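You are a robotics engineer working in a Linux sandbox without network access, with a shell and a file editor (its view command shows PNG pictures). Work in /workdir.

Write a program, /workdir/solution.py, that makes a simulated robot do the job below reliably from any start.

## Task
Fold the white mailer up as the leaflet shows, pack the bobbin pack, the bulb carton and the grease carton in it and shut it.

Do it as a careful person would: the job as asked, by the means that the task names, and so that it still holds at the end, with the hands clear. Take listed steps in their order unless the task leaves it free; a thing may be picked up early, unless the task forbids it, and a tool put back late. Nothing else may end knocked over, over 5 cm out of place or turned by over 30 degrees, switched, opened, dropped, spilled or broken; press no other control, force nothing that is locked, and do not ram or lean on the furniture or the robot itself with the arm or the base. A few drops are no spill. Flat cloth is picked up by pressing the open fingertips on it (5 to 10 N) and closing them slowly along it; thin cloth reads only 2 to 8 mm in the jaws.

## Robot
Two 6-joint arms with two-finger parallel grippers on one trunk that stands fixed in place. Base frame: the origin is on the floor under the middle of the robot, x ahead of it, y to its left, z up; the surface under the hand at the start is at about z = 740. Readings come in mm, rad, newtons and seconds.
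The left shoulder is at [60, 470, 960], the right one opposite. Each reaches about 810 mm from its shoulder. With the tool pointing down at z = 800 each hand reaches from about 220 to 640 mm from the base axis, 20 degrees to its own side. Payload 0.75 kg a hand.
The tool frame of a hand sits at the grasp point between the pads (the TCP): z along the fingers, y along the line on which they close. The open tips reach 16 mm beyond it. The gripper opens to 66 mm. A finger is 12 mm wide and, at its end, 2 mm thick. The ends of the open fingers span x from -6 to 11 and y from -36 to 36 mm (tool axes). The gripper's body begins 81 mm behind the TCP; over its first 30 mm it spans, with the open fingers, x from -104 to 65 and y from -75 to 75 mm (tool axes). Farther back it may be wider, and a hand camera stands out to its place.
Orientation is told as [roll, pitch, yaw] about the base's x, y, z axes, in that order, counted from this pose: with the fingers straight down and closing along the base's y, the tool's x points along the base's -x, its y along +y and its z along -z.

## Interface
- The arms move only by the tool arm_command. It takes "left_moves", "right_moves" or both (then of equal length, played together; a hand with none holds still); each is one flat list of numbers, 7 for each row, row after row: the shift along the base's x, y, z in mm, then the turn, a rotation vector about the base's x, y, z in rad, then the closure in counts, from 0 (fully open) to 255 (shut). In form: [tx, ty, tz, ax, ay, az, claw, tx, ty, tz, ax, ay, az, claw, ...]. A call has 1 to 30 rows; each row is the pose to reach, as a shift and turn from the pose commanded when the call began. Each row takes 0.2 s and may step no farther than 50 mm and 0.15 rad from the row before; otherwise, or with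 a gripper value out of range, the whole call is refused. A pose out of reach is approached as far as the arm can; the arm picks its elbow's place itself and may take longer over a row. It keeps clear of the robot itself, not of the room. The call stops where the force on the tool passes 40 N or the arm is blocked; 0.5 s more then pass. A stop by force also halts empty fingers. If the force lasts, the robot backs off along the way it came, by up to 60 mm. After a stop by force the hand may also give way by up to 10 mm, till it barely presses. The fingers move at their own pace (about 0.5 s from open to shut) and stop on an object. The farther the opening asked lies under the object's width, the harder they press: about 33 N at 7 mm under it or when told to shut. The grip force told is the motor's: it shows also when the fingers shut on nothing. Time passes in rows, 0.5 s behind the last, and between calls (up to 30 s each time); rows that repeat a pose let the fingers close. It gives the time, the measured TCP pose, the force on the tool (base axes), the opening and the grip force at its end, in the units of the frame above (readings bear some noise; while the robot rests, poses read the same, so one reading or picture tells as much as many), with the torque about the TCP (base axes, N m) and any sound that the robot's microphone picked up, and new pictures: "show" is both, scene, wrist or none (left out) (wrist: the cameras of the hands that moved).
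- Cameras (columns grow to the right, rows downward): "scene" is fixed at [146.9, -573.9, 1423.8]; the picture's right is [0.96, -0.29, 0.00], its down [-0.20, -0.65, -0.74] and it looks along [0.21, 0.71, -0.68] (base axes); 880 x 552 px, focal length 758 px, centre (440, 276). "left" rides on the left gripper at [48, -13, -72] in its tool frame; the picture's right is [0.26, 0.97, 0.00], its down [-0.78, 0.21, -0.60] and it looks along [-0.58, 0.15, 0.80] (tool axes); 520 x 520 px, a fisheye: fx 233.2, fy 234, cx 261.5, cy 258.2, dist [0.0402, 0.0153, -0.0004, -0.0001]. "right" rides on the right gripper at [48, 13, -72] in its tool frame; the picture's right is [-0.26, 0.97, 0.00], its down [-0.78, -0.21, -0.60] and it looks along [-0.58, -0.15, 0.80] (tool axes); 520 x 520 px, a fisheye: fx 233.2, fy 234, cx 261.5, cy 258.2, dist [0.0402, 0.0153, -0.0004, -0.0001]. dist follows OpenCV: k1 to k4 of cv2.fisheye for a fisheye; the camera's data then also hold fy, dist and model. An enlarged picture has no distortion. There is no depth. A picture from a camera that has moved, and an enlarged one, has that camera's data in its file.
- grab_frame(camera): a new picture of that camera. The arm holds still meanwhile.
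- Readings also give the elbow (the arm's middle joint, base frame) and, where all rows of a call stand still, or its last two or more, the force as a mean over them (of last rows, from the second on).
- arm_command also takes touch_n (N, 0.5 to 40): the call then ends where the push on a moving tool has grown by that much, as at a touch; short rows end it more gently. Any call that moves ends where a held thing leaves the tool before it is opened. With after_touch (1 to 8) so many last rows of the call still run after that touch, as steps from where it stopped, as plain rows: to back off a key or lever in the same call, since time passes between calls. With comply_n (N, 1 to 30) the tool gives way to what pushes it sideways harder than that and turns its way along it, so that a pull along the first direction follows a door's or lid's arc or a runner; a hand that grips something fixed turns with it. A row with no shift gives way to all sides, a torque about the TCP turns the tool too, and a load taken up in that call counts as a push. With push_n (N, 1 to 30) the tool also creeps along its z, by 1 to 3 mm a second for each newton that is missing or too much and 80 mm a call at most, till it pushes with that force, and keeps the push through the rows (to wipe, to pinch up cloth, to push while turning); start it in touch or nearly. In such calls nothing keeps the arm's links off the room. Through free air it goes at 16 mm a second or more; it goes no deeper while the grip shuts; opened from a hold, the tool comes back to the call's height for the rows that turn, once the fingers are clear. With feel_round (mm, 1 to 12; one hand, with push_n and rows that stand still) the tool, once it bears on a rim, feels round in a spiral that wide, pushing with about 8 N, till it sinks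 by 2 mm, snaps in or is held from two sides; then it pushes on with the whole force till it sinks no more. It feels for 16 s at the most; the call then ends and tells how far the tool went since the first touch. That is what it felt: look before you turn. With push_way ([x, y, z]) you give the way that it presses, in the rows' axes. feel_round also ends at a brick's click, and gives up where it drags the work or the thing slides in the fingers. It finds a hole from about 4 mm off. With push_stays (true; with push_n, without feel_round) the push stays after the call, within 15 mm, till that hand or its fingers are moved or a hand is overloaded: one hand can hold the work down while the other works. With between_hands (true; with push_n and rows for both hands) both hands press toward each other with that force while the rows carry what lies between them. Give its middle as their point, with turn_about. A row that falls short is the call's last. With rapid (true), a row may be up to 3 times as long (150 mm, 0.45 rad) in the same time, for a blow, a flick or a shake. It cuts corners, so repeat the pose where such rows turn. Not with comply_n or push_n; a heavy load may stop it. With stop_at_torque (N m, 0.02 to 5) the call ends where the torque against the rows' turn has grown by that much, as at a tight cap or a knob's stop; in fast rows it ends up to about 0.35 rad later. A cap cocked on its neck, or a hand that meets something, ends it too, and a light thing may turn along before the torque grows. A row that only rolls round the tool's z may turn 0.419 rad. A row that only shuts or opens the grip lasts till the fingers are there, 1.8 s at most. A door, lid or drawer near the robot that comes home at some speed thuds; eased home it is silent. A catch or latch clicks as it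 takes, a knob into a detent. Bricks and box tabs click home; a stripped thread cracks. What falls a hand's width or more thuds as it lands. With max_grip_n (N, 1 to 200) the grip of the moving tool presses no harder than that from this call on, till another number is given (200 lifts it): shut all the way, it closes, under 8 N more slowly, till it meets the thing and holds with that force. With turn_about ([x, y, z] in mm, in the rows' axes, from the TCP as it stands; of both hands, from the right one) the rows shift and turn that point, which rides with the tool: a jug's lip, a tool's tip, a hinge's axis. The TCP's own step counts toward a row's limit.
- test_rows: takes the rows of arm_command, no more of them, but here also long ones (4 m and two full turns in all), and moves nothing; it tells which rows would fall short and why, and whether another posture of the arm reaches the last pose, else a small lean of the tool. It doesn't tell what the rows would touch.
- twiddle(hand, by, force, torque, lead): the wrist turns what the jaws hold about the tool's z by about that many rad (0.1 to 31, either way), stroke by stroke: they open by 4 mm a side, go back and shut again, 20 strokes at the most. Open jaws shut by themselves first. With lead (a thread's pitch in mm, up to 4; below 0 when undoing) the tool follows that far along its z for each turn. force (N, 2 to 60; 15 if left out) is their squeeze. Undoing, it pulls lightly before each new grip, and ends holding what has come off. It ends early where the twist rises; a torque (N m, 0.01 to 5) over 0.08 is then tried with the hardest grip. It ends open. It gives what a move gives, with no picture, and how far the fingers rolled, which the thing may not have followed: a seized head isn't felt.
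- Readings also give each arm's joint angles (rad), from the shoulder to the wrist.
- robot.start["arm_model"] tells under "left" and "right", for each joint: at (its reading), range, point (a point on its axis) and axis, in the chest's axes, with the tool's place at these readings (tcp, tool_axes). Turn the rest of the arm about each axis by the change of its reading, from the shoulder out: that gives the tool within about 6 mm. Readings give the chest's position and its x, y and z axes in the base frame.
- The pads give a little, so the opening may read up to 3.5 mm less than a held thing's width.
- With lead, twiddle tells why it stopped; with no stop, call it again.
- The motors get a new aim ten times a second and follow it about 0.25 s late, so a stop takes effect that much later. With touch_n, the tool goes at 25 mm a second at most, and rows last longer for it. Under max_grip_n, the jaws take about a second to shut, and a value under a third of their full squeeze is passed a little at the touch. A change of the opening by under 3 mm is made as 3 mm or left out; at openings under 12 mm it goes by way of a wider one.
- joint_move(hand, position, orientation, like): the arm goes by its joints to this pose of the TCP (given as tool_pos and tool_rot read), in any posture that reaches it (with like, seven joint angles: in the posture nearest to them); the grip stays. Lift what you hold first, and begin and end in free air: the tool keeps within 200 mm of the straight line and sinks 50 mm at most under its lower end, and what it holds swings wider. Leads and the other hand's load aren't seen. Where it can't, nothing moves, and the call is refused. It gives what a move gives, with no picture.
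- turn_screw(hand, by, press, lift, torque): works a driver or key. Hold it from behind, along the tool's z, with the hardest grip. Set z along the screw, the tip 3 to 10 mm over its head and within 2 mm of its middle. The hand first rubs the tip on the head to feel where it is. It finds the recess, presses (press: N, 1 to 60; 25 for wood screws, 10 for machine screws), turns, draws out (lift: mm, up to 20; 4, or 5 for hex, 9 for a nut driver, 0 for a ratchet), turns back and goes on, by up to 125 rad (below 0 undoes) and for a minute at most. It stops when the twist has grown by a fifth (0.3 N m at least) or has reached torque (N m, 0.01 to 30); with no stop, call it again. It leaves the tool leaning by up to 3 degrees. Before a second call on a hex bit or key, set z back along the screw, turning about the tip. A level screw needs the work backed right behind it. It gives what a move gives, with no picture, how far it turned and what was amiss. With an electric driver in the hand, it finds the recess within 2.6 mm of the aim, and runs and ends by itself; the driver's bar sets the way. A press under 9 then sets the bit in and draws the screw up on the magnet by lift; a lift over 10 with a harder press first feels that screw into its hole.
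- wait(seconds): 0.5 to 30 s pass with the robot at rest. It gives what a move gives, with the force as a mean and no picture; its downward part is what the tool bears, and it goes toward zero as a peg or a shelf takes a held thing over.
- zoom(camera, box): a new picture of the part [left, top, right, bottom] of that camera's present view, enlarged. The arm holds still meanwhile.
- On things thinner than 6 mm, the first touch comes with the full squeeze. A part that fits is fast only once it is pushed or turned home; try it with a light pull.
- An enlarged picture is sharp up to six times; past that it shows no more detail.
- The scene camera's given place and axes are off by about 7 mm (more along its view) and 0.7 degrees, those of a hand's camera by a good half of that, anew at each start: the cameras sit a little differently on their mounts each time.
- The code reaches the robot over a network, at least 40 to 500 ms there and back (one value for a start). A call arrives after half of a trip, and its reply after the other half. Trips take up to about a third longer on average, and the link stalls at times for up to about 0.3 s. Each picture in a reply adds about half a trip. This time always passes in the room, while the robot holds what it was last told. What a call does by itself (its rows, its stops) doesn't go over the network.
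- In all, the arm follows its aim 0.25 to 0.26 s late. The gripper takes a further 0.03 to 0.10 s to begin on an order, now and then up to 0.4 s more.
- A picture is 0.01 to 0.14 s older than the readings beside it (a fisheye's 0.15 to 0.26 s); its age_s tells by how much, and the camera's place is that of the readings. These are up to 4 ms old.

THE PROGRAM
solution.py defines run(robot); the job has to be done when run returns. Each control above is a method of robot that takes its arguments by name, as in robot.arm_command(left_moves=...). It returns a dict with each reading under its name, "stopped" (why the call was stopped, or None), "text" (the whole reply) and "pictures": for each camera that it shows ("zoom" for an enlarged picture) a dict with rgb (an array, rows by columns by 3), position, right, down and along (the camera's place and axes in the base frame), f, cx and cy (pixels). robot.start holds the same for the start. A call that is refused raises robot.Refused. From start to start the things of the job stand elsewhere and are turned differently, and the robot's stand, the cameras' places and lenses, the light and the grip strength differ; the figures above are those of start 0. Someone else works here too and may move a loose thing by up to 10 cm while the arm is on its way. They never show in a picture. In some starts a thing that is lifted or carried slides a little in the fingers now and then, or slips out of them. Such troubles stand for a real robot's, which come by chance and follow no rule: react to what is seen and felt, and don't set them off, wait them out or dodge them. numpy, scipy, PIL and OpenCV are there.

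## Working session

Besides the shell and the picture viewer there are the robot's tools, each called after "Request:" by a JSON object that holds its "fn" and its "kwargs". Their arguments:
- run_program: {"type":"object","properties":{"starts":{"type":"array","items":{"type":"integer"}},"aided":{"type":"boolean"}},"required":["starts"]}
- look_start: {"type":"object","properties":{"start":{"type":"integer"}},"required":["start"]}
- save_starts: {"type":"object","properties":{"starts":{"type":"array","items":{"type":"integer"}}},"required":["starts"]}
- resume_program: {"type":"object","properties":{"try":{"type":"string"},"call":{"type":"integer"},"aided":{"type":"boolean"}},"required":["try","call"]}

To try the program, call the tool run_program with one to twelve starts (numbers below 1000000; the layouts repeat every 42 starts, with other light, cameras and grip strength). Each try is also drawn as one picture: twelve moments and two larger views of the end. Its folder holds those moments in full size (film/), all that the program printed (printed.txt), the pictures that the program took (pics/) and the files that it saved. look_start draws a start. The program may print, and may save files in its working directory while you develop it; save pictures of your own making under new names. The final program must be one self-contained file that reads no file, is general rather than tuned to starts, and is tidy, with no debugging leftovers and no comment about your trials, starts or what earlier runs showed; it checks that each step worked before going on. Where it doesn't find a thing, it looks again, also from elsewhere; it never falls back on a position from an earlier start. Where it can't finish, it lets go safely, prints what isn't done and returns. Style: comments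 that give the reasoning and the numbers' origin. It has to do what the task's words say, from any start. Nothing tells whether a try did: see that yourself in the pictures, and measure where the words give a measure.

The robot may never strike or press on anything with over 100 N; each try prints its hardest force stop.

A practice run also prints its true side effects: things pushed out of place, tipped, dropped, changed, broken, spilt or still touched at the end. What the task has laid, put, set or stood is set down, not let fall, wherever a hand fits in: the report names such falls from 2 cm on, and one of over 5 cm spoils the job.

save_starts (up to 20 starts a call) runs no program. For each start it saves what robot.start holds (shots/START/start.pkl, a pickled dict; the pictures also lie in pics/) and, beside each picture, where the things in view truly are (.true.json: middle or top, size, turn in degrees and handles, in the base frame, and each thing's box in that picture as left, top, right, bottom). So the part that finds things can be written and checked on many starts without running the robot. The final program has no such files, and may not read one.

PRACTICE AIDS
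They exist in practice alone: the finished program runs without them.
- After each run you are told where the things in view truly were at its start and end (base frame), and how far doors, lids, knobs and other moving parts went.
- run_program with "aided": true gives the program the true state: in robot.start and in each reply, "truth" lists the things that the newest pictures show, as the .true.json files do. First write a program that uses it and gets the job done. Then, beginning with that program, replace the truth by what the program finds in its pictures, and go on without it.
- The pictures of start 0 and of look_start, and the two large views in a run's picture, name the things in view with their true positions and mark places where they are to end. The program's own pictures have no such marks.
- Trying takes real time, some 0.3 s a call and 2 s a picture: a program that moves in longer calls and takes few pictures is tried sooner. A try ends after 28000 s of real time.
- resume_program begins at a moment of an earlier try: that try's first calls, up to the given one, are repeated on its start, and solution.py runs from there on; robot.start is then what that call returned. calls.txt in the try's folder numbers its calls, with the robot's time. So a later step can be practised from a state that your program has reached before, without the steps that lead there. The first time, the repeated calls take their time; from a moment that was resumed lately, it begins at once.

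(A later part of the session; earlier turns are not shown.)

```bash
cd /workdir && ls && wc -l src/*.py dev/*.py && cat c.sh && cat src/p1_core.py
```

```text
b.sh
c.sh
dev
lg.sh
pics
runs
shots
solution.py
src
start0
tmp
   349 src/p1_core.py
   119 src/p2_mailer.py
   238 src/p3_vision.py
   150 src/p4_room.py
   226 src/p5_cell.py
   251 src/p6_hands.py
   516 src/p7_job.py
    27 dev/base0.py
    42 dev/d1.py
    69 dev/d2.py
    50 dev/dbg.py
    17 dev/e1.py
    30 dev/e10.py
    14 dev/e11.py
    10 dev/e12.py
    25 dev/e13.py
    21 dev/e14.py
    32 dev/e15.py
    18 dev/e16.py
    31 dev/e17.py
    21 dev/e18.py
    26 dev/e19.py
    18 dev/e2.py
    16 dev/e20.py
    14 dev/e21.py
    22 dev/e22.py
    23 dev/e23.py
     6 dev/e24.py
     8 dev/e25.py
    24 dev/e26.py
    23 dev/e27.py
     1 dev/e28.py
    22 dev/e29.py
    26 dev/e3.py
    12 dev/e30.py
    26 dev/e31.py
    29 dev/e32.py
    38 dev/e33.py
    17 dev/e34.py
    28 dev/e35.py
    27 dev/e36.py
    14 dev/e37.py
    24 dev/e4.py
    19 dev/e5.py
    23 dev/e6.py
    12 dev/e7.py
    31 dev/e8.py
    29 dev/e9.py
   101 dev/job.py
    27 dev/lid.py
   273 dev/p1_core.py
   144 dev/p2_vision.py
    48 dev/p3_mailer.py
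     1 dev/r.py
    94 dev/steps.py
  3502 total
#!/bin/bash
cd /workdir; cat src/p[0-9]_*.py "$@" > solution.py; python3 -c "import ast;ast.parse(open('solution.py').read())"; date +%T
from collections import namedtuple

import cv2
import numpy as np
from scipy.optimize import least_squares, minimize
from scipy.spatial import cKDTree
from scipy.spatial.transform import Rotation

HANDS = ("left", "right")
X, Y, Z = np.eye(3)


# ---------------------------------------------------------------- geometry

def vec(*values):
    return np.array(values, float)


def unit(v):
    return np.asarray(v, float) / np.linalg.norm(v)


def turn(v):
    """Rotation matrix of a rotation vector (Rodrigues)."""
    angle = np.sqrt(v[0] * v[0] + v[1] * v[1] + v[2] * v[2])
    if angle < 1e-12:
        return np.eye(3)
    k = np.array([[0, -v[2], v[1]], [v[2], 0, -v[0]], [-v[1], v[0], 0]]) / angle
    return np.eye(3) + np.sin(angle) * k + (1 - np.cos(angle)) * (k @ k)


def about(axis, degrees):
    return turn(unit(axis) * np.radians(degrees))


def cos(degrees):
    return np.cos(np.radians(degrees))


def sin(degrees):
    return np.sin(np.radians(degrees))


def compass(degrees):
    return vec(cos(degrees), sin(degrees), 0)


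def rotvec(matrix):
    return Rotation.from_matrix(matrix).as_rotvec()


def tool_axes(reading):
    """Columns: the tool's x, y, z for a [roll, pitch, yaw] reading."""
    return Rotation.from_euler("xyz", reading).as_matrix() @ np.diag([-1.0, 1.0, -1.0])


def camera_axes(picture):
    axes = np.column_stack([picture[k] for k in ("right", "down", "along")])
    return Rotation.from_matrix(axes).as_matrix()


def pointing(way, side):
    """Tool axes with the fingers along `way` and the camera toward `side`."""
    z = unit(way)
    x = unit(side - z * (z @ side))
    return np.column_stack([x, np.cross(z, x), z])


def leaning(azimuth, lean, camera):
    """Tool axes of a hand whose body leans toward one compass direction and has its camera toward another."""
    return pointing(-Z - np.tan(np.radians(lean)) * compass(azimuth), compass(camera))


# ---------------------------------------------------------------- arms

class Unfinished(Exception):
    """A step failed and could not be mended."""


JOINTS = [0, 1, 3, 4, 5, 6]      # the third of the seven readings is a dummy
TIP = vec(2.3, 0, 16)
WRIST = vec(0, 0, -199.75)
SLACK = vec(4.7, 2, 9, 3.2, 2.8, 6.3) * 1e-3
LOADED_SLACK = vec(0, 0.56, 0, 0, 0, 0)
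SAG = vec(5.5, 2.75, 2.9, 11.5, 11.5, 14) * 1e-3
ROW_TURN = 0.11
REACH = 585
Goal = namedtuple("Goal", "tip rot gap push", defaults=[np.zeros(3)])

# The hand's shape, measured in pictures of one hand taken by the other: cross sections
# (distance behind the fingertips, x from, x to, y from, y to) in tool axes.
FINGER = [(0, -5.2, 5.2, 0, 1.5), (54, -25, 14, 5, 25), (56, -26, 25, 5, 26), (76, -31, 25, 7, 26), (92, -21, 15, 7, 26)]
BLOCKS = [[(90, -40, 25, -78, 78), (120, -40, 25, -78, 78)],          # the fingers' rail
          [(110, -118, -30, -27, 27), (160, -118, -30, -27, 27)],     # the unused depth camera
          [(120, -32, 32, -34, 34), (240, -32, 32, -34, 34)],         # motors
          [(88, 25, 65, -25, 25), (112, 25, 65, -25, 25)]]            # the fisheye


def solid(front, back):
    """Points that fill the piece between two cross sections."""
    points = []
    for t in np.linspace(0, 1, 2 + int((back[0] - front[0]) / 12)):
        depth, x0, x1, y0, y1 = vec(*front) * (1 - t) + vec(*back) * t
        points += [(x, y, -depth) for x in np.linspace(x0, x1, 2 + int((x1 - x0) / 20))
                   for y in np.linspace(y0, y1, 2 + int((y1 - y0) / 20))]
    return np.array(points)


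FINGER_PIECES = [solid(*pair) for pair in zip(FINGER, FINGER[1:])]
BLOCK_PIECES = [solid(*pair) for pair in BLOCKS]
BALL = 40 * np.vstack([np.eye(3), -np.eye(3)])


def hand_pieces(tip, rot, gap):
    """The hand as a list of convex clouds of points; the fisheye comes last."""
    fingers = [(piece + Y * gap / 2) * (1, side, 1) for side in (1, -1) for piece in FINGER_PIECES]
    return [piece @ rot.T + tip for piece in fingers + BLOCK_PIECES]


class Arm:
    """One arm: its chain, its calibration and what it was last told."""

    def __init__(self, name, start):
        model = start["arm_model"][name]
        chest = vec(*start["chest position"])
        self.name = name
        self.rest = vec(*model["at"])[JOINTS]
        self.limits = np.array(model["range"])[JOINTS]
        self.points = np.array(model["point"])[JOINTS] + chest
        self.axes = np.array([unit(model["axis"][j]) for j in JOINTS])
        self.tcp = vec(*model["tcp"]) + chest
        self.frame = Rotation.from_matrix(np.array(model["tool_axes"]).T).as_matrix()
        self.offsets = np.zeros(6)       # true joint angles less the readings
        self.mount = np.zeros(6)         # the camera's shift and turn, in its own axes
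        self.white = None                # how white card looks to the camera
        self.gap = start[name + "_grip_width"]
        self.push = np.zeros(3)
        self.q = self.rest.copy()
        self.read(start)
        self.lag = np.zeros(6)           # where in its slack each joint's command stands
        self.order = self.q + self.sag(self.q)
        self.aim = self.q.copy()         # where the last path was to end
        picture = start["pictures"][name]
        _, _, tcp, rot = self.chain(self.q)
        self.lens = (rot.T @ (picture["position"] - tcp), rot.T @ camera_axes(picture))

    def chain(self, q):
        """Joint points, joint axes, TCP and tool axes at the angles q."""
        rot, shift = np.eye(3), np.zeros(3)
        points, axes = np.empty((6, 3)), np.empty((6, 3))
        for j in range(6):
            points[j], axes[j] = rot @ self.points[j] + shift, rot @ self.axes[j]
            rot = rot @ turn(self.axes[j] * (q[j] - self.rest[j]))
            shift = points[j] - rot @ self.points[j]
        return points, axes, rot @ self.tcp + shift, rot @ self.frame

    def solve(self, tcp, rot, q):
        """Joint angles near q for a TCP pose, or None."""
        for _ in range(40):
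            points, axes, at, now = self.chain(q)
            miss = np.r_[(tcp - at) / 200, rotvec(rot @ now.T)]
            if np.abs(miss).max() < 2e-5:
                return q
            jac = np.vstack([np.cross(axes, at - points).T / 200, axes.T])
            step = np.linalg.solve(jac.T @ jac + 1e-6 * np.eye(6), jac.T @ miss)
            q = q + step * min(1, 0.3 / np.abs(step).max())
        return None

    def load(self, q):
        points, axes, tcp, rot = self.chain(q)
        masses = [(1, 0.79, points[1] + 0.75 * (points[2] - points[1])),
                  (2, 0.32, (points[2] + points[3]) / 2), (3, 0.41, (points[3] + points[4]) / 2),
                  (5, 0.70, tcp + rot @ vec(-20, 0, -100))]
        return vec(*[sum(np.cross(at - points[j], vec(0, 0, -9.81e-3 * kg)) @ axes[j]
                         for last, kg, at in masses if last >= j) for j in range(6)])

    def sag(self, q, push=None):
        """How far each joint's command must lie ahead to bear the arm and to push."""
        torque = -self.load(q)
        if push is not None:
            points, axes, tcp, rot = self.chain(q)
            torque += np.cross(axes, tcp + rot @ TIP - points) @ push / 1000
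        return SAG * torque

    def read(self, reply):
        """Joint angles from the TCP reading, which is finer than their own."""
        coarse = vec(*reply[self.name + "_joint angles"])[JOINTS]
        points, axes, tcp, rot = self.chain(coarse)
        miss = vec(*reply[self.name + "_tool_pos"]) - tcp
        jac = np.cross(axes, tcp - points).T
        self.q = coarse + jac.T @ np.linalg.solve(jac @ jac.T + 100 * np.eye(3), miss)
        self.width = reply[self.name + "_grip_width"]
        self.force = vec(*reply[self.name + "_wrist_force"])

    def pose(self, q=None):
        """True place of the fingertips and true tool axes."""
        _, _, tcp, rot = self.chain((self.q if q is None else q) + self.offsets)
        return tcp + rot @ TIP, rot

    def links(self, q):
        """Points along the middle of the upper arm and of the forearm, which are about 80 mm thick."""
        joints = self.chain(q + self.offsets)[0]
        return np.vstack([np.linspace(a, b, 10) for a, b in (joints[1:3], joints[2:5:2])])

    def reach(self, target, lever, q):
        """Turn the first three joints of q till the point `lever` of the tool is on the target."""
        q = q.copy()
        for _ in range(40):
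            points, axes, tcp, rot = self.chain(q + self.offsets)
            at = tcp + rot @ lever
            if np.abs(target - at).max() < 0.01:
                return q
            step = np.linalg.lstsq(np.cross(axes[:3], at - points[:3]).T, target - at, rcond=None)[0]
            q[:3] += step * min(1, 0.3 / np.abs(step).max())
        raise Unfinished(f"the {self.name} arm cannot reach {np.round(target)}")

    def angles(self, tip, rot):
        """Joint readings that put the fingertips there, with the elbow up and the wrist unwound."""
        q = self.reach(tip + rot @ (WRIST - TIP), WRIST, self.rest)
        q[3:] = -self.offsets[3:]
        _, axes, _, straight = self.chain(q + self.offsets)
        sense = np.sign(axes[3] @ straight[:, 2])
        q[3:] += Rotation.from_matrix(straight.T @ rot).as_euler("ZYZ") * vec(sense, 1, sense)
        q = self.reach(tip, TIP, q)
        if (q < self.limits[:, 0]).any() or (q > self.limits[:, 1]).any():
            raise Unfinished(f"the {self.name} arm's joints do not allow the pose at {np.round(tip)}")
        return q

    def camera(self, q, offsets=None, mount=None):
        """True place and axes of the hand's camera."""
        offsets = self.offsets if offsets is None else offsets
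        mount = self.mount if mount is None else mount
        _, _, tcp, rot = self.chain(q + offsets)
        return tcp + rot @ (self.lens[0] + self.lens[1] @ mount[:3]), rot @ self.lens[1] @ turn(mount[3:])

    def leg(self, old_q, old, q, new, count, straight):
        """Steps of (angles, gap, push) from one goal to the next.

        The wrist's joints turn evenly, which never winds one up; with `straight` the others keep the tips on a line.
        """
        steps = []
        for t in np.arange(1, count + 1) / count:
            between = old_q + t * (q - old_q)
            if straight:
                between = self.reach(old.tip + t * (new.tip - old.tip), TIP, between)
            steps.append((between, old.gap + t * (new.gap - old.gap), old.push + t * (new.push - old.push)))
        return steps

    def cut(self, old_q, old, q, new, pace):
        """How many rows a leg needs, and whether it can go straight without stretching the arm."""
        try:
            angles, straight = [step[0] for step in self.leg(old_q, old, q, new, 8, True)], True
            if max(self.span(between) for between in angles) > max(REACH, self.span(old_q) + 5, self.span(q) + 5):
                raise Unfinished("stretched")
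        except Unfinished:
            angles, straight = np.linspace(old_q, q, 9)[1:], False
        angles = np.array([old_q, *angles])
        stride = np.linalg.norm(np.diff([self.pose(between)[0] for between in angles], axis=0), axis=1).max()
        swing = np.abs(np.diff(angles, axis=0)).sum(1).max()
        return max(1, 8 * stride / pace, 8 * swing / ROW_TURN, np.linalg.norm(new.push - old.push) / 5), straight

    def span(self, q):
        """The wrist's distance from the shoulder."""
        points, _, tcp, rot = self.chain(q)
        return np.linalg.norm(tcp + rot @ WRIST - points[1])

    def rows(self, steps):
        """Rows of one call that lead the joints through (angles, gap, push) steps."""
        _, _, tcp0, rot0 = self.chain(self.order)
        rows = []
        for q, gap, push in steps:
            ahead = self.sag(q, push)
            strain, slack = ahead - self.sag(q), SLACK + LOADED_SLACK * np.abs(ahead)
            self.lag = np.clip(self.lag + 8 * (q - self.aim), -slack, slack)
            self.lag = np.where(np.abs(strain) > slack, slack * np.sign(strain), self.lag)
            self.aim, self.gap, self.push = q, gap, push
            self.order = q + ahead + self.lag
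            _, _, tcp, rot = self.chain(self.order)
            claw = np.clip(255 * (1 - gap / 66), 0, 255)
            rows += [*(tcp - tcp0), *rotvec(rot @ rot0.T), round(claw)]
        return [float(v) for v in rows]

    def take_stock(self, before):
        """After a free move: the command is whatever explains the readings."""
        sag = self.sag(self.q)
        slack = SLACK + LOADED_SLACK * np.abs(sag)
        driven = (np.abs(self.q - before) > 3e-3) & (np.abs(self.lag) >= 0.9 * slack)
        self.lag = np.where(driven, self.lag, np.clip(self.order - sag - self.q, -slack, slack))
        self.aim, self.push = self.q.copy(), np.zeros(3)
        self.order = self.q + sag + self.lag


class Rig:
    """Both arms, moved along paths of (fingertip place, tool axes, gap)."""

    def __init__(self, robot):
        self.robot = robot
        self.arms = {name: Arm(name, robot.start) for name in HANDS}
        self.reply = robot.start

    def note(self, reply):
        self.reply = reply
        for arm in self.arms.values():
            arm.read(reply)

    def plan(self, paths, pace):
        """Cut the paths into rows of at most `pace` mm; the hands keep in step."""
        plans = {name: [] for name in paths}
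        last = {name: (arm.aim, Goal(*arm.pose(arm.aim), arm.gap, arm.push)) for name, arm in self.arms.items()}
        for k in range(max(map(len, paths.values()))):
            goals = {name: path[min(k, len(path) - 1)] for name, path in paths.items()}
            ends = {name: (self.arms[name].angles(goal.tip, goal.rot), goal) for name, goal in goals.items()}
            cuts = {name: self.arms[name].cut(*last[name], *ends[name], pace) for name in paths}
            count = int(np.ceil(max(rows for rows, _ in cuts.values()) - 0.01))
            for name, steps in plans.items():
                steps += self.arms[name].leg(*last[name], *ends[name], count, cuts[name][1])
            last = ends
        return plans

    def move(self, pace=28, touching=False, **options):
        """Follow left= and right= paths. Unless `touching`, the hands end in free air."""
        paths = {name: options.pop(name) for name in HANDS if name in options}
        paths = {name: path if isinstance(path, list) else [path] for name, path in paths.items()}
        plans = self.plan(paths, pace)
        for first in range(0, len(next(iter(plans.values()))), 30):
            before = {name: self.arms[name].q for name in plans}
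            rows = {name + "_moves": self.arms[name].rows(steps[first:first + 30]) for name, steps in plans.items()}
            self.note(self.robot.arm_command(**rows, **options))
            stopped = self.reply["stopped"] or "out of reach" in self.reply["text"]
            if stopped or not touching:
                for name in plans:
                    self.arms[name].take_stock(before[name])
            if stopped:
                return False
        return True

    def settle(self, within=0.8, tries=4, **goals):
        """Nudge the hands onto their goals."""
        for _ in range(tries):
            off = {name: goal for name, goal in goals.items()
                   if np.linalg.norm(self.arms[name].pose()[0] - goal[0]) > within}
            if not off:
                break
            self.move(**off)

    def look(self, name):
        """A picture by one hand's camera, with both arms blanked out."""
        self.seen = self.robot.grab_frame(camera=name)
        return View(self.seen["pictures"][name], self.arms[name], self.arms.values())
```

```bash
cd /workdir && cat src/p2_mailer.py src/p3_vision.py
```

```text
# ---------------------------------------------------------------- the mailer

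TABLE = 740.0
CARD = 3.0
LEFT, RIGHT = -1, 1


def mirrored(half):
    return half + [(-x, y) for x, y in half[::-1]]


# The flat blank, traced from rectified pictures: x to its right, y toward its lid, from the middle of its bottom.
# name: (the panel it hangs on, a point of its crease, the way it points when flat, outline anticlockwise)
PANELS = {
    "base": (None, (0, 0), None, mirrored([(83.3, -54), (83.3, 54)])),
    "front": ("base", (0, -54), -Y, mirrored([(0, -95.5), (7.4, -98.6), (10.5, -106), (80, -106), (80, -54)])),
    "back": ("base", (0, 54), Y, mirrored([(80, 54), (80, 107)])),
    "lid": ("back", (0, 107), Y, mirrored([(72.3, 107), (72.3, 211.5)])),
    "flap": ("lid", (0, 211.5), Y, mirrored([(67.3, 211.5), (67.3, 236), (65.6, 244.4), (60.9, 251.6), (53.7, 256.3),
                                             (45.3, 258)])),
}
EAR = [(80, 56.5), (126, 56.5), (129.3, 60), (129.3, 88), (104.5, 102.2), (80, 104.2)]
for _side in (LEFT, RIGHT):
    for _name, _parent, _x, _outline in [
            ("front ear", "front", 80, [(x, -y) for x, y in EAR[::-1]]),
            ("back ear", "back", 80, EAR),
            ("outer", "base", 83.3, [(83.3, -55), (136.4, -55), (136.4, 55), (83.3, 55)]),
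            ("top", ("outer", _side), 136.4, [(136.4, -51.2), (143.1, -51.2), (143.1, 51.2), (136.4, 51.2)]),
            ("inner", ("top", _side), 143.1, [(143.1, -51), (193.4, -47.6), (193.4, -38), (196.2, -38), (196.2, -18),
                                              (193.4, -18), (193.4, 18), (196.2, 18), (196.2, 38), (193.4, 38),
                                              (193.4, 47.6), (143.1, 51)]),
            ("wing", "lid", 72.3, [(72.3, 109.3), (80, 110.3), (88.5, 114.7), (100, 126), (108.7, 138.6), (115.7, 154),
                                   (115.7, 189.4), (72.3, 204.2)])]:
        PANELS[_name, _side] = (_parent, (_side * _x, 0), _side * X, [(_side * x, y) for x, y in _outline[::_side]])
NAMES = list(PANELS)
HINGES = NAMES[1:]
FLAT = dict.fromkeys(HINGES, 0.1)        # how far the creases of the unfolded blank may be off


def lineage(name):
    return [] if name is None else [name] + lineage(PANELS[name][0])


CARRIES = np.array([[hinge in lineage(name) for hinge in HINGES] for name in NAMES])
GRID, CORNER = 0.5, vec(-200, -110)      # a chart of the blank that tells which panel a point is on
CHART = np.full((750, 800), -1, np.int32)
for _k, _panel in enumerate(PANELS.values()):
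    cv2.fillPoly(CHART, [np.round((np.array(_panel[3]) - CORNER) / GRID).astype(np.int32)], _k)


def panel_at(points):
    cells = np.round((points - CORNER) / GRID).clip(0, (799, 749)).astype(int)
    return CHART[cells[..., 1], cells[..., 0]]


def trace_edges():
    """Points 4 mm apart on all outlines: place, outward normal, panel, and whether the card is cut there."""
    found = []
    for k, panel in enumerate(PANELS.values()):
        corners = np.array(panel[3], float)
        for a, b in zip(corners, np.roll(corners, -1, axis=0)):
            count = int(np.linalg.norm(b - a) / 4)
            for t in (np.arange(count) + 0.5) / count:
                point, out = a + t * (b - a), unit(b - a)[::-1] * (1, -1)
                found.append(((*point, CARD / 2), (*out, 0), k, panel_at(point + 0.9 * out) < 0))
    return map(np.array, zip(*found))


EDGE_POINT, EDGE_OUT, EDGE_PANEL, EDGE_CUT = trace_edges()
FACE_POINT = np.array([(x, y, CARD / 2) for x in range(-196, 197, 7) for y in range(-105, 258, 7)])
FACE_POINT = FACE_POINT[panel_at(FACE_POINT[:, :2]) >= 0]


class Mailer:
    """Where the mailer's bottom lies (x, y, yaw) and how far each crease is folded, in degrees."""

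    def __init__(self, x, y, yaw, folds=()):
        self.site, self.origin, self.rot = vec(x, y, yaw), vec(x, y, TABLE), about(Z, yaw)
        self.folds = {**dict.fromkeys(HINGES, 0.0), **dict(folds)}

    def at(self, site):
        return Mailer(*site, self.folds)

    def bent(self, folds):
        return Mailer(*self.site, {**self.folds, **folds})

    def nudged(self, change):
        return Mailer(*self.site + change[:3], {n: self.folds[n] + c for n, c in zip(HINGES, change[3:])})

    def world(self, points):
        return np.asarray(points, float) @ self.rot.T + self.origin

    def local(self, points):
        return (points - self.origin) @ self.rot

    def goal(self, tip, rot, gap, push=(0, 0, 0)):
        return Goal(self.world(tip), self.rot @ rot, gap, self.rot @ push)

    def frames(self):
        """Rotations and shifts that take the panels from the flat blank to their places in the room."""
        frames = {"base": (self.rot, self.origin)}
        for name in HINGES:
            parent, crease, way, _ = PANELS[name]
            rot, shift = frames[parent]
            own, crease = turn(vec(way[1], -way[0], 0) * np.radians(self.folds[name])), vec(*crease, CARD / 2)
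            frames[name] = rot @ own, shift + rot @ (crease - own @ crease)
        return map(np.array, zip(*frames.values()))

    def placed(self, points, panels):
        rots, shifts = self.frames()
        return np.einsum("nij,nj->ni", rots[panels], points) + shifts[panels]

    def outline(self):
        return self.placed(EDGE_POINT[EDGE_CUT], EDGE_PANEL[EDGE_CUT])

    def cloud(self):
        return np.vstack([self.outline(), self.placed(FACE_POINT, panel_at(FACE_POINT[:, :2]))])


# ---------------------------------------------------------------- seeing

class View:
    """A fisheye picture, balanced so that white card reads 1, with the arms blanked out."""

    def __init__(self, picture, arm, arms):
        self.picture, self.arm, self.q = picture, arm, arm.q.copy()
        rgb = cv2.GaussianBlur(picture["rgb"].astype(np.float32), (0, 0), 0.7)
        self.white = np.median(rgb[rgb[..., 2] >= np.percentile(rgb[..., 2], 97)], axis=0)
        # A camera's tint stays while its exposure wanders; once it is known, no card need be in the picture.
        self.rgb = rgb / (self.white if arm.white is None else arm.white * max(self.white[2] / arm.white[2], 0.88))
        red, green, blue = np.moveaxis(self.rgb, 2, 0)
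        # Shading hides the card's edges in brightness, but not in colour: table and cut edges are tan.
        self.tan = red - blue
        self.hue = self.tan / (red + blue + 0.02)      # card 0 to 0.05, table 0.13 to 0.2
        self.tone = np.dstack([np.log(green + 0.05), 1.3 * np.log((red + 0.05) / (blue + 0.05))])
        self.open = np.zeros(red.shape, np.uint8)
        cv2.circle(self.open, (260, 260), 258, 1, -1)
        place, axes = self.camera()
        for other in arms:
            pieces = hand_pieces(*other.pose(), other.width)
            if other is arm:
                pieces = pieces[:-len(BLOCKS)]
            else:
                pieces += [BALL + point for point in other.links(other.q)]
            for piece in pieces:
                piece = piece[(piece - place) @ axes[:, 2] > 5]
                if len(piece):
                    cv2.fillConvexPoly(self.open, cv2.convexHull(self.project(piece).astype(np.int32)), 0)
        self.open = cv2.erode(self.open, np.ones((7, 7), np.uint8), borderValue=0)
        white = (self.hue < 0.07) & (green > 0.35)
        self.kind = (white * 1.0 - (self.hue > 0.1)).astype(np.float32) * self.open    # card 1, table -1

    def camera(self):
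        return self.arm.camera(self.q)

    def project(self, points, camera=None):
        place, axes = self.camera() if camera is None else camera
        p, local = self.picture, (points - place) @ axes
        radius = np.hypot(local[..., 0], local[..., 1]) + 1e-9
        angle = np.arctan2(radius, local[..., 2])
        scale = angle * np.polyval([*p["dist"][::-1], 1], angle ** 2) / radius
        return np.stack([p["cx"] + p["f"] * scale * local[..., 0], p["cy"] + p["fy"] * scale * local[..., 1]], -1)

    def on_plane(self, pixel, height):
        """The point at that height which a pixel shows."""
        p, (place, axes) = self.picture, self.camera()
        flat = (pixel - (p["cx"], p["cy"])) / (p["f"], p["fy"])
        angle = radius = np.linalg.norm(flat) + 1e-9
        for _ in range(6):
            angle = radius / np.polyval([*p["dist"][::-1], 1], angle ** 2)
        ray = axes @ (*flat * np.sin(angle) / radius, np.cos(angle))
        return place + ray * (height - place[2]) / min(ray[2], -0.01)


def sample(image, pixels):
    """Values at a 2-D array of pixel places; nothing beyond the border."""
    return cv2.remap(image, pixels.astype(np.float32), None, cv2.INTER_LINEAR)


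def dot(a, b):
    return (a * b).sum(-1)


# Edge points: their panels, their places, the way across them away from the card, how wide the cut card's tan flutes
# look beyond them, whether they are the whole mailer's silhouette, and whether they lie on the table.
Edges = namedtuple("Edges", "panel point across band alone lying")


def seen_edges(view, camera, mailer, everywhere=False):
    """The mailer's edges that should show in a view."""
    rots, shifts = mailer.frames()
    own = rots[EDGE_PANEL]
    points = np.einsum("nij,nj->ni", own, EDGE_POINT) + shifts[EDGE_PANEL]
    out, face = np.einsum("nij,nj->ni", own, EDGE_OUT), own[:, :, 2]
    lying = (face[:, 2] > 0.95) & (points[:, 2] < TABLE + 10)
    ray = camera[0] - points
    far = np.linalg.norm(ray, axis=1)
    ray /= far[:, None]
    face = face * np.sign(dot(face, ray))[:, None]
    facing = dot(out, ray)
    across = np.cross(ray, np.cross(face, out))
    across *= (np.sign(dot(across, out - face * (facing > 0)[:, None])) / np.linalg.norm(across, axis=1))[:, None]
    points = points + face * np.where(EDGE_CUT | (facing < 0), CARD / 2, -CARD / 2)[:, None]
    band = np.where(EDGE_CUT, -CARD * dot(face, across), 0).clip(0)
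    eye = np.einsum("kj,kji->ki", camera[0] - shifts, rots)[:, None]
    number = np.arange(len(NAMES))[:, None]

    def behind(step):
        """How far behind the edge the first other panel is met when looking `step` mm past it."""
        rays = (points + step * across - camera[0]) @ rots
        t = (CARD / 2 - eye[..., 2]) / (rays[..., 2] + 1e-9)
        on = panel_at(eye[..., :2] + t[..., None] * rays[..., :2]) == number
        return (np.where(on & (t > 0) & (number != EDGE_PANEL), t, np.inf).min(0) - 1) * far

    beyond = behind(3.5)
    flutes = (band * view.picture["f"] / far > 1.2) & (behind(2) > 0)
    shown = (beyond > np.where(EDGE_CUT & ~lying, 10, 1000)) | flutes
    shown &= (behind(-2) > 0) & ((dot(face, ray) > 0.15) | (facing > 0))
    shown &= everywhere or sample(view.open, view.project(points, camera)[None])[0] > 0
    return Edges(*(column[shown] for column in (EDGE_PANEL, points, across, band, np.isinf(beyond), lying)))


def find_edges(view, camera, edges, reach):
    """Seek the edges within `reach` pixels: which are found, how far off in mm, and pixels per mm."""
    if not len(edges.point):
        return np.zeros(0, bool), np.zeros(0), np.zeros(0)
    pixels = view.project(edges.point, camera)
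    way = view.project(edges.point + edges.across, camera) - pixels
    scale = np.linalg.norm(way, axis=1)
    way = (way / scale[:, None])[:, None]
    steps = np.arange(-reach - 1, reach + 1.01, 0.5)
    lines = pixels[:, None] + steps[None, :, None] * way

    def change(image, places):
        return sample(image, places + way) - sample(image, places - way)

    def contrast(places):
        along = 1.5 * way[..., ::-1] * (1, -1)
        return np.linalg.norm(sum(change(view.tone, places + k * along) for k in (-1, 0, 1)), axis=2) / 3

    # Lying card is white and ends in tan. Raised card takes on the table's colour, so there any step will do,
    # and best one on each side of the flutes.
    steep = [np.log1p(contrast(lines + shift) / 0.05) for shift in (0, (edges.band * scale)[:, None, None] * way)]
    rise = np.where(edges.lying[:, None], change(view.tan, lines) / 0.025, (steep[0] + steep[1]) / 1.2)
    peak = (rise > 1) & (~edges.lying[:, None] | (sample(view.kind, lines - 2.5 * way) > 0.3))
    peak[:, 2:-2] &= rise[:, 2:-2] >= np.maximum(rise[:, 1:-3], rise[:, 3:-1])
    best = 2 + (np.minimum(rise, 2.4) * peak * np.exp(-(steps / reach) ** 2))[:, 2:-2].argmax(1)
    rows = np.arange(len(best))
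    a, b, c = rise[rows, best - 1], rise[rows, best], rise[rows, best + 1]
    shift = steps[best] + 0.5 * np.clip(0.5 * (a - c) / np.minimum(a - 2 * b + c, -1e-6), -1, 1)
    return peak[rows, best], shift / scale, scale


Fit = namedtuple("Fit", "mailer hits tries doubt matches")


def fit_mailer(views, guess, loose=(), wobble=0.3, reaches=(14, 10, 7, 5, 3, 2, 2)):
    """Lay the model's edges on the pictures' by moving it, bending its creases and letting the cameras give a little.

    `loose` tells by how many degrees creases may be off (2 if unnamed), `wobble` the same of the cameras.
    The result counts, by panel, the edge points found and sought; `doubt` is the spread left in each figure.
    """
    spread = np.r_[30, 30, 15, [dict(loose).get(name, 2) for name in HINGES],
                   np.tile([4 * wobble] * 3 + [wobble] * 3, len(views))]
    state, degree = np.zeros(len(spread)), np.radians(1)
    for reach in reaches:
        mailer = guess.nudged(state)
        rots, shifts = mailer.frames()
        creases = np.array([rot @ (*PANELS[n][1], CARD / 2) + s for n, rot, s in zip(NAMES, rots, shifts)][1:])
        axes = np.array([rot @ np.cross(PANELS[n][2], Z) for n, rot in zip(HINGES, rots[1:])])
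        rows, misses, matches, hits, tries = [], [], [], np.zeros(len(NAMES)), np.zeros(len(NAMES))
        for k, view in enumerate(views):
            first = 3 + len(HINGES) + 6 * k
            place, frame = view.camera()
            camera = place + state[first:first + 3], turn(state[first + 3:first + 6] * degree) @ frame
            edges = panels, points, across, *_ = seen_edges(view, camera, mailer)
            found, shift, scale = find_edges(view, camera, edges, reach)
            row = np.zeros((len(points), len(spread)))
            row[:, :2], row[:, 2] = across[:, :2], np.cross(points - mailer.origin, across)[:, 2] * degree
            row[:, 3:3 + len(HINGES)] = (dot(np.cross(points[:, None] - creases, across[:, None]), axes)
                                         * degree * CARRIES[panels])
            row[:, first:first + 6] = -np.c_[across, np.cross(points - camera[0], across) * degree]
            rows.append((row * scale[:, None])[found])
            misses.append((shift * scale)[found])
            good = found & (np.abs(shift * scale) < 1.2)
            np.add.at(tries, panels, 1)
            np.add.at(hits, panels[good], 1)
            pixels, beyond = (view.project((points + across * (shift + d)[:, None])[good], camera) for d in (0, 1))
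            matches.append((view, mailer.local(points[good]), pixels, (beyond - pixels) / scale[good, None]))
        rows, misses, step = np.vstack(rows), np.concatenate(misses), np.zeros(len(spread))
        for _ in range(5):
            # Neighbouring points err together, so a point counts as good to 1.5 pixels at best.
            weights = 1 / (1 + ((misses - rows @ step) / (reach / 3)) ** 2) ** 2 / max(1.5, reach / 2) ** 2
            normal = rows.T @ (rows * weights[:, None]) + np.diag(spread ** -2.0)
            step = np.linalg.solve(normal, rows.T @ (weights * misses) - state / spread ** 2)
        state += step
    mailer = guess.nudged(state)
    doubt = np.sqrt(np.diag(np.linalg.inv(normal)))
    return Fit(mailer, hits, tries, dict(zip(["x", "y", "yaw"] + HINGES, doubt)), matches)


def merit(fit):
    return fit.hits.sum() - 0.4 * fit.tries.sum()


def likely_sites(views, guess, shift, twist, count=4):
    """The sites, within `shift` mm and `twist` degrees of the guess, where the mailer's silhouette fits best."""
    steps = np.arange(-shift, shift + 1, 12)
    grid = np.stack(np.meshgrid(steps, steps, 0), -1).reshape(-1, 1, 3)
    yaws = np.arange(-twist, twist + 1, 6)
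    scores = np.zeros((len(yaws), len(grid)))
    for view in views:
        camera, kind = view.camera(), cv2.GaussianBlur(view.kind, (0, 0), 2.5)
        for k, yaw in enumerate(yaws):
            edges = seen_edges(view, camera, guess.at(guess.site + (0, 0, yaw)), everywhere=True)
            points, across = edges.point[edges.alone][::4], 9 * edges.across[edges.alone][::4]
            inner, outer = (sample(kind, view.project(grid + points + way, camera)) for way in (-across, across))
            scores[k] += np.minimum(inner, -outer).clip(-0.3, 1).sum(1)
    sites = []
    for k in np.argsort(-scores.ravel())[:300]:
        site = guess.site + (*grid[k % len(grid), 0, :2], yaws[k // len(grid)])
        if all(np.abs(site - other).max() > 13 for other in sites):
            sites.append(site)
    return sites[:count]


def locate(views, guess, shift, twist, **options):
    """The best fit among the guess and the likely sites around it."""
    sites = [guess.site] + likely_sites(views, guess, shift, twist)
    return max((fit_mailer(views, guess.at(site), **options) for site in sites), key=merit)


def calibrate(arms, sittings):
    """Fit both arms' joint offsets and camera mounts to pictures of the flat blank.

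    Each sitting is a mailer and the matches of the pictures taken while it lay still; the mailers are corrected too.
    The spreads are those that the robot's description gives for the readings and the cameras.
    """
    spread = np.tile(np.r_[np.radians([2, 1.5, 1.5, 4, 4, 4]), 3, 3, 7, np.radians([0.4] * 3)], 2)

    def misses(v):
        out = [v[:24] / spread]
        for site, (_, matches) in zip(v[24:].reshape(-1, 3), sittings):
            mailer = Mailer(*site)
            for view, points, pixels, across in matches:
                own = v[12 * HANDS.index(view.arm.name):][:12]
                seen = view.project(mailer.world(points), view.arm.camera(view.q, own[:6], own[6:]))
                out.append(dot(seen - pixels, across) * 0.3)
        return np.concatenate(out)

    first = np.concatenate([np.r_[arms[n].offsets, arms[n].mount] for n in HANDS] + [m.site for m, _ in sittings])
    fit = least_squares(misses, first, x_scale=np.r_[spread, np.tile([3, 3, 1], len(sittings))], ftol=1e-4)
    for k, name in enumerate(HANDS):
        arms[name].offsets, arms[name].mount = fit.x[12 * k:][:6], fit.x[12 * k + 6:][:6]
    return Mailer(*fit.x[-3:]), np.sqrt(np.mean(fit.fun[24:] ** 2)) / 0.3
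```

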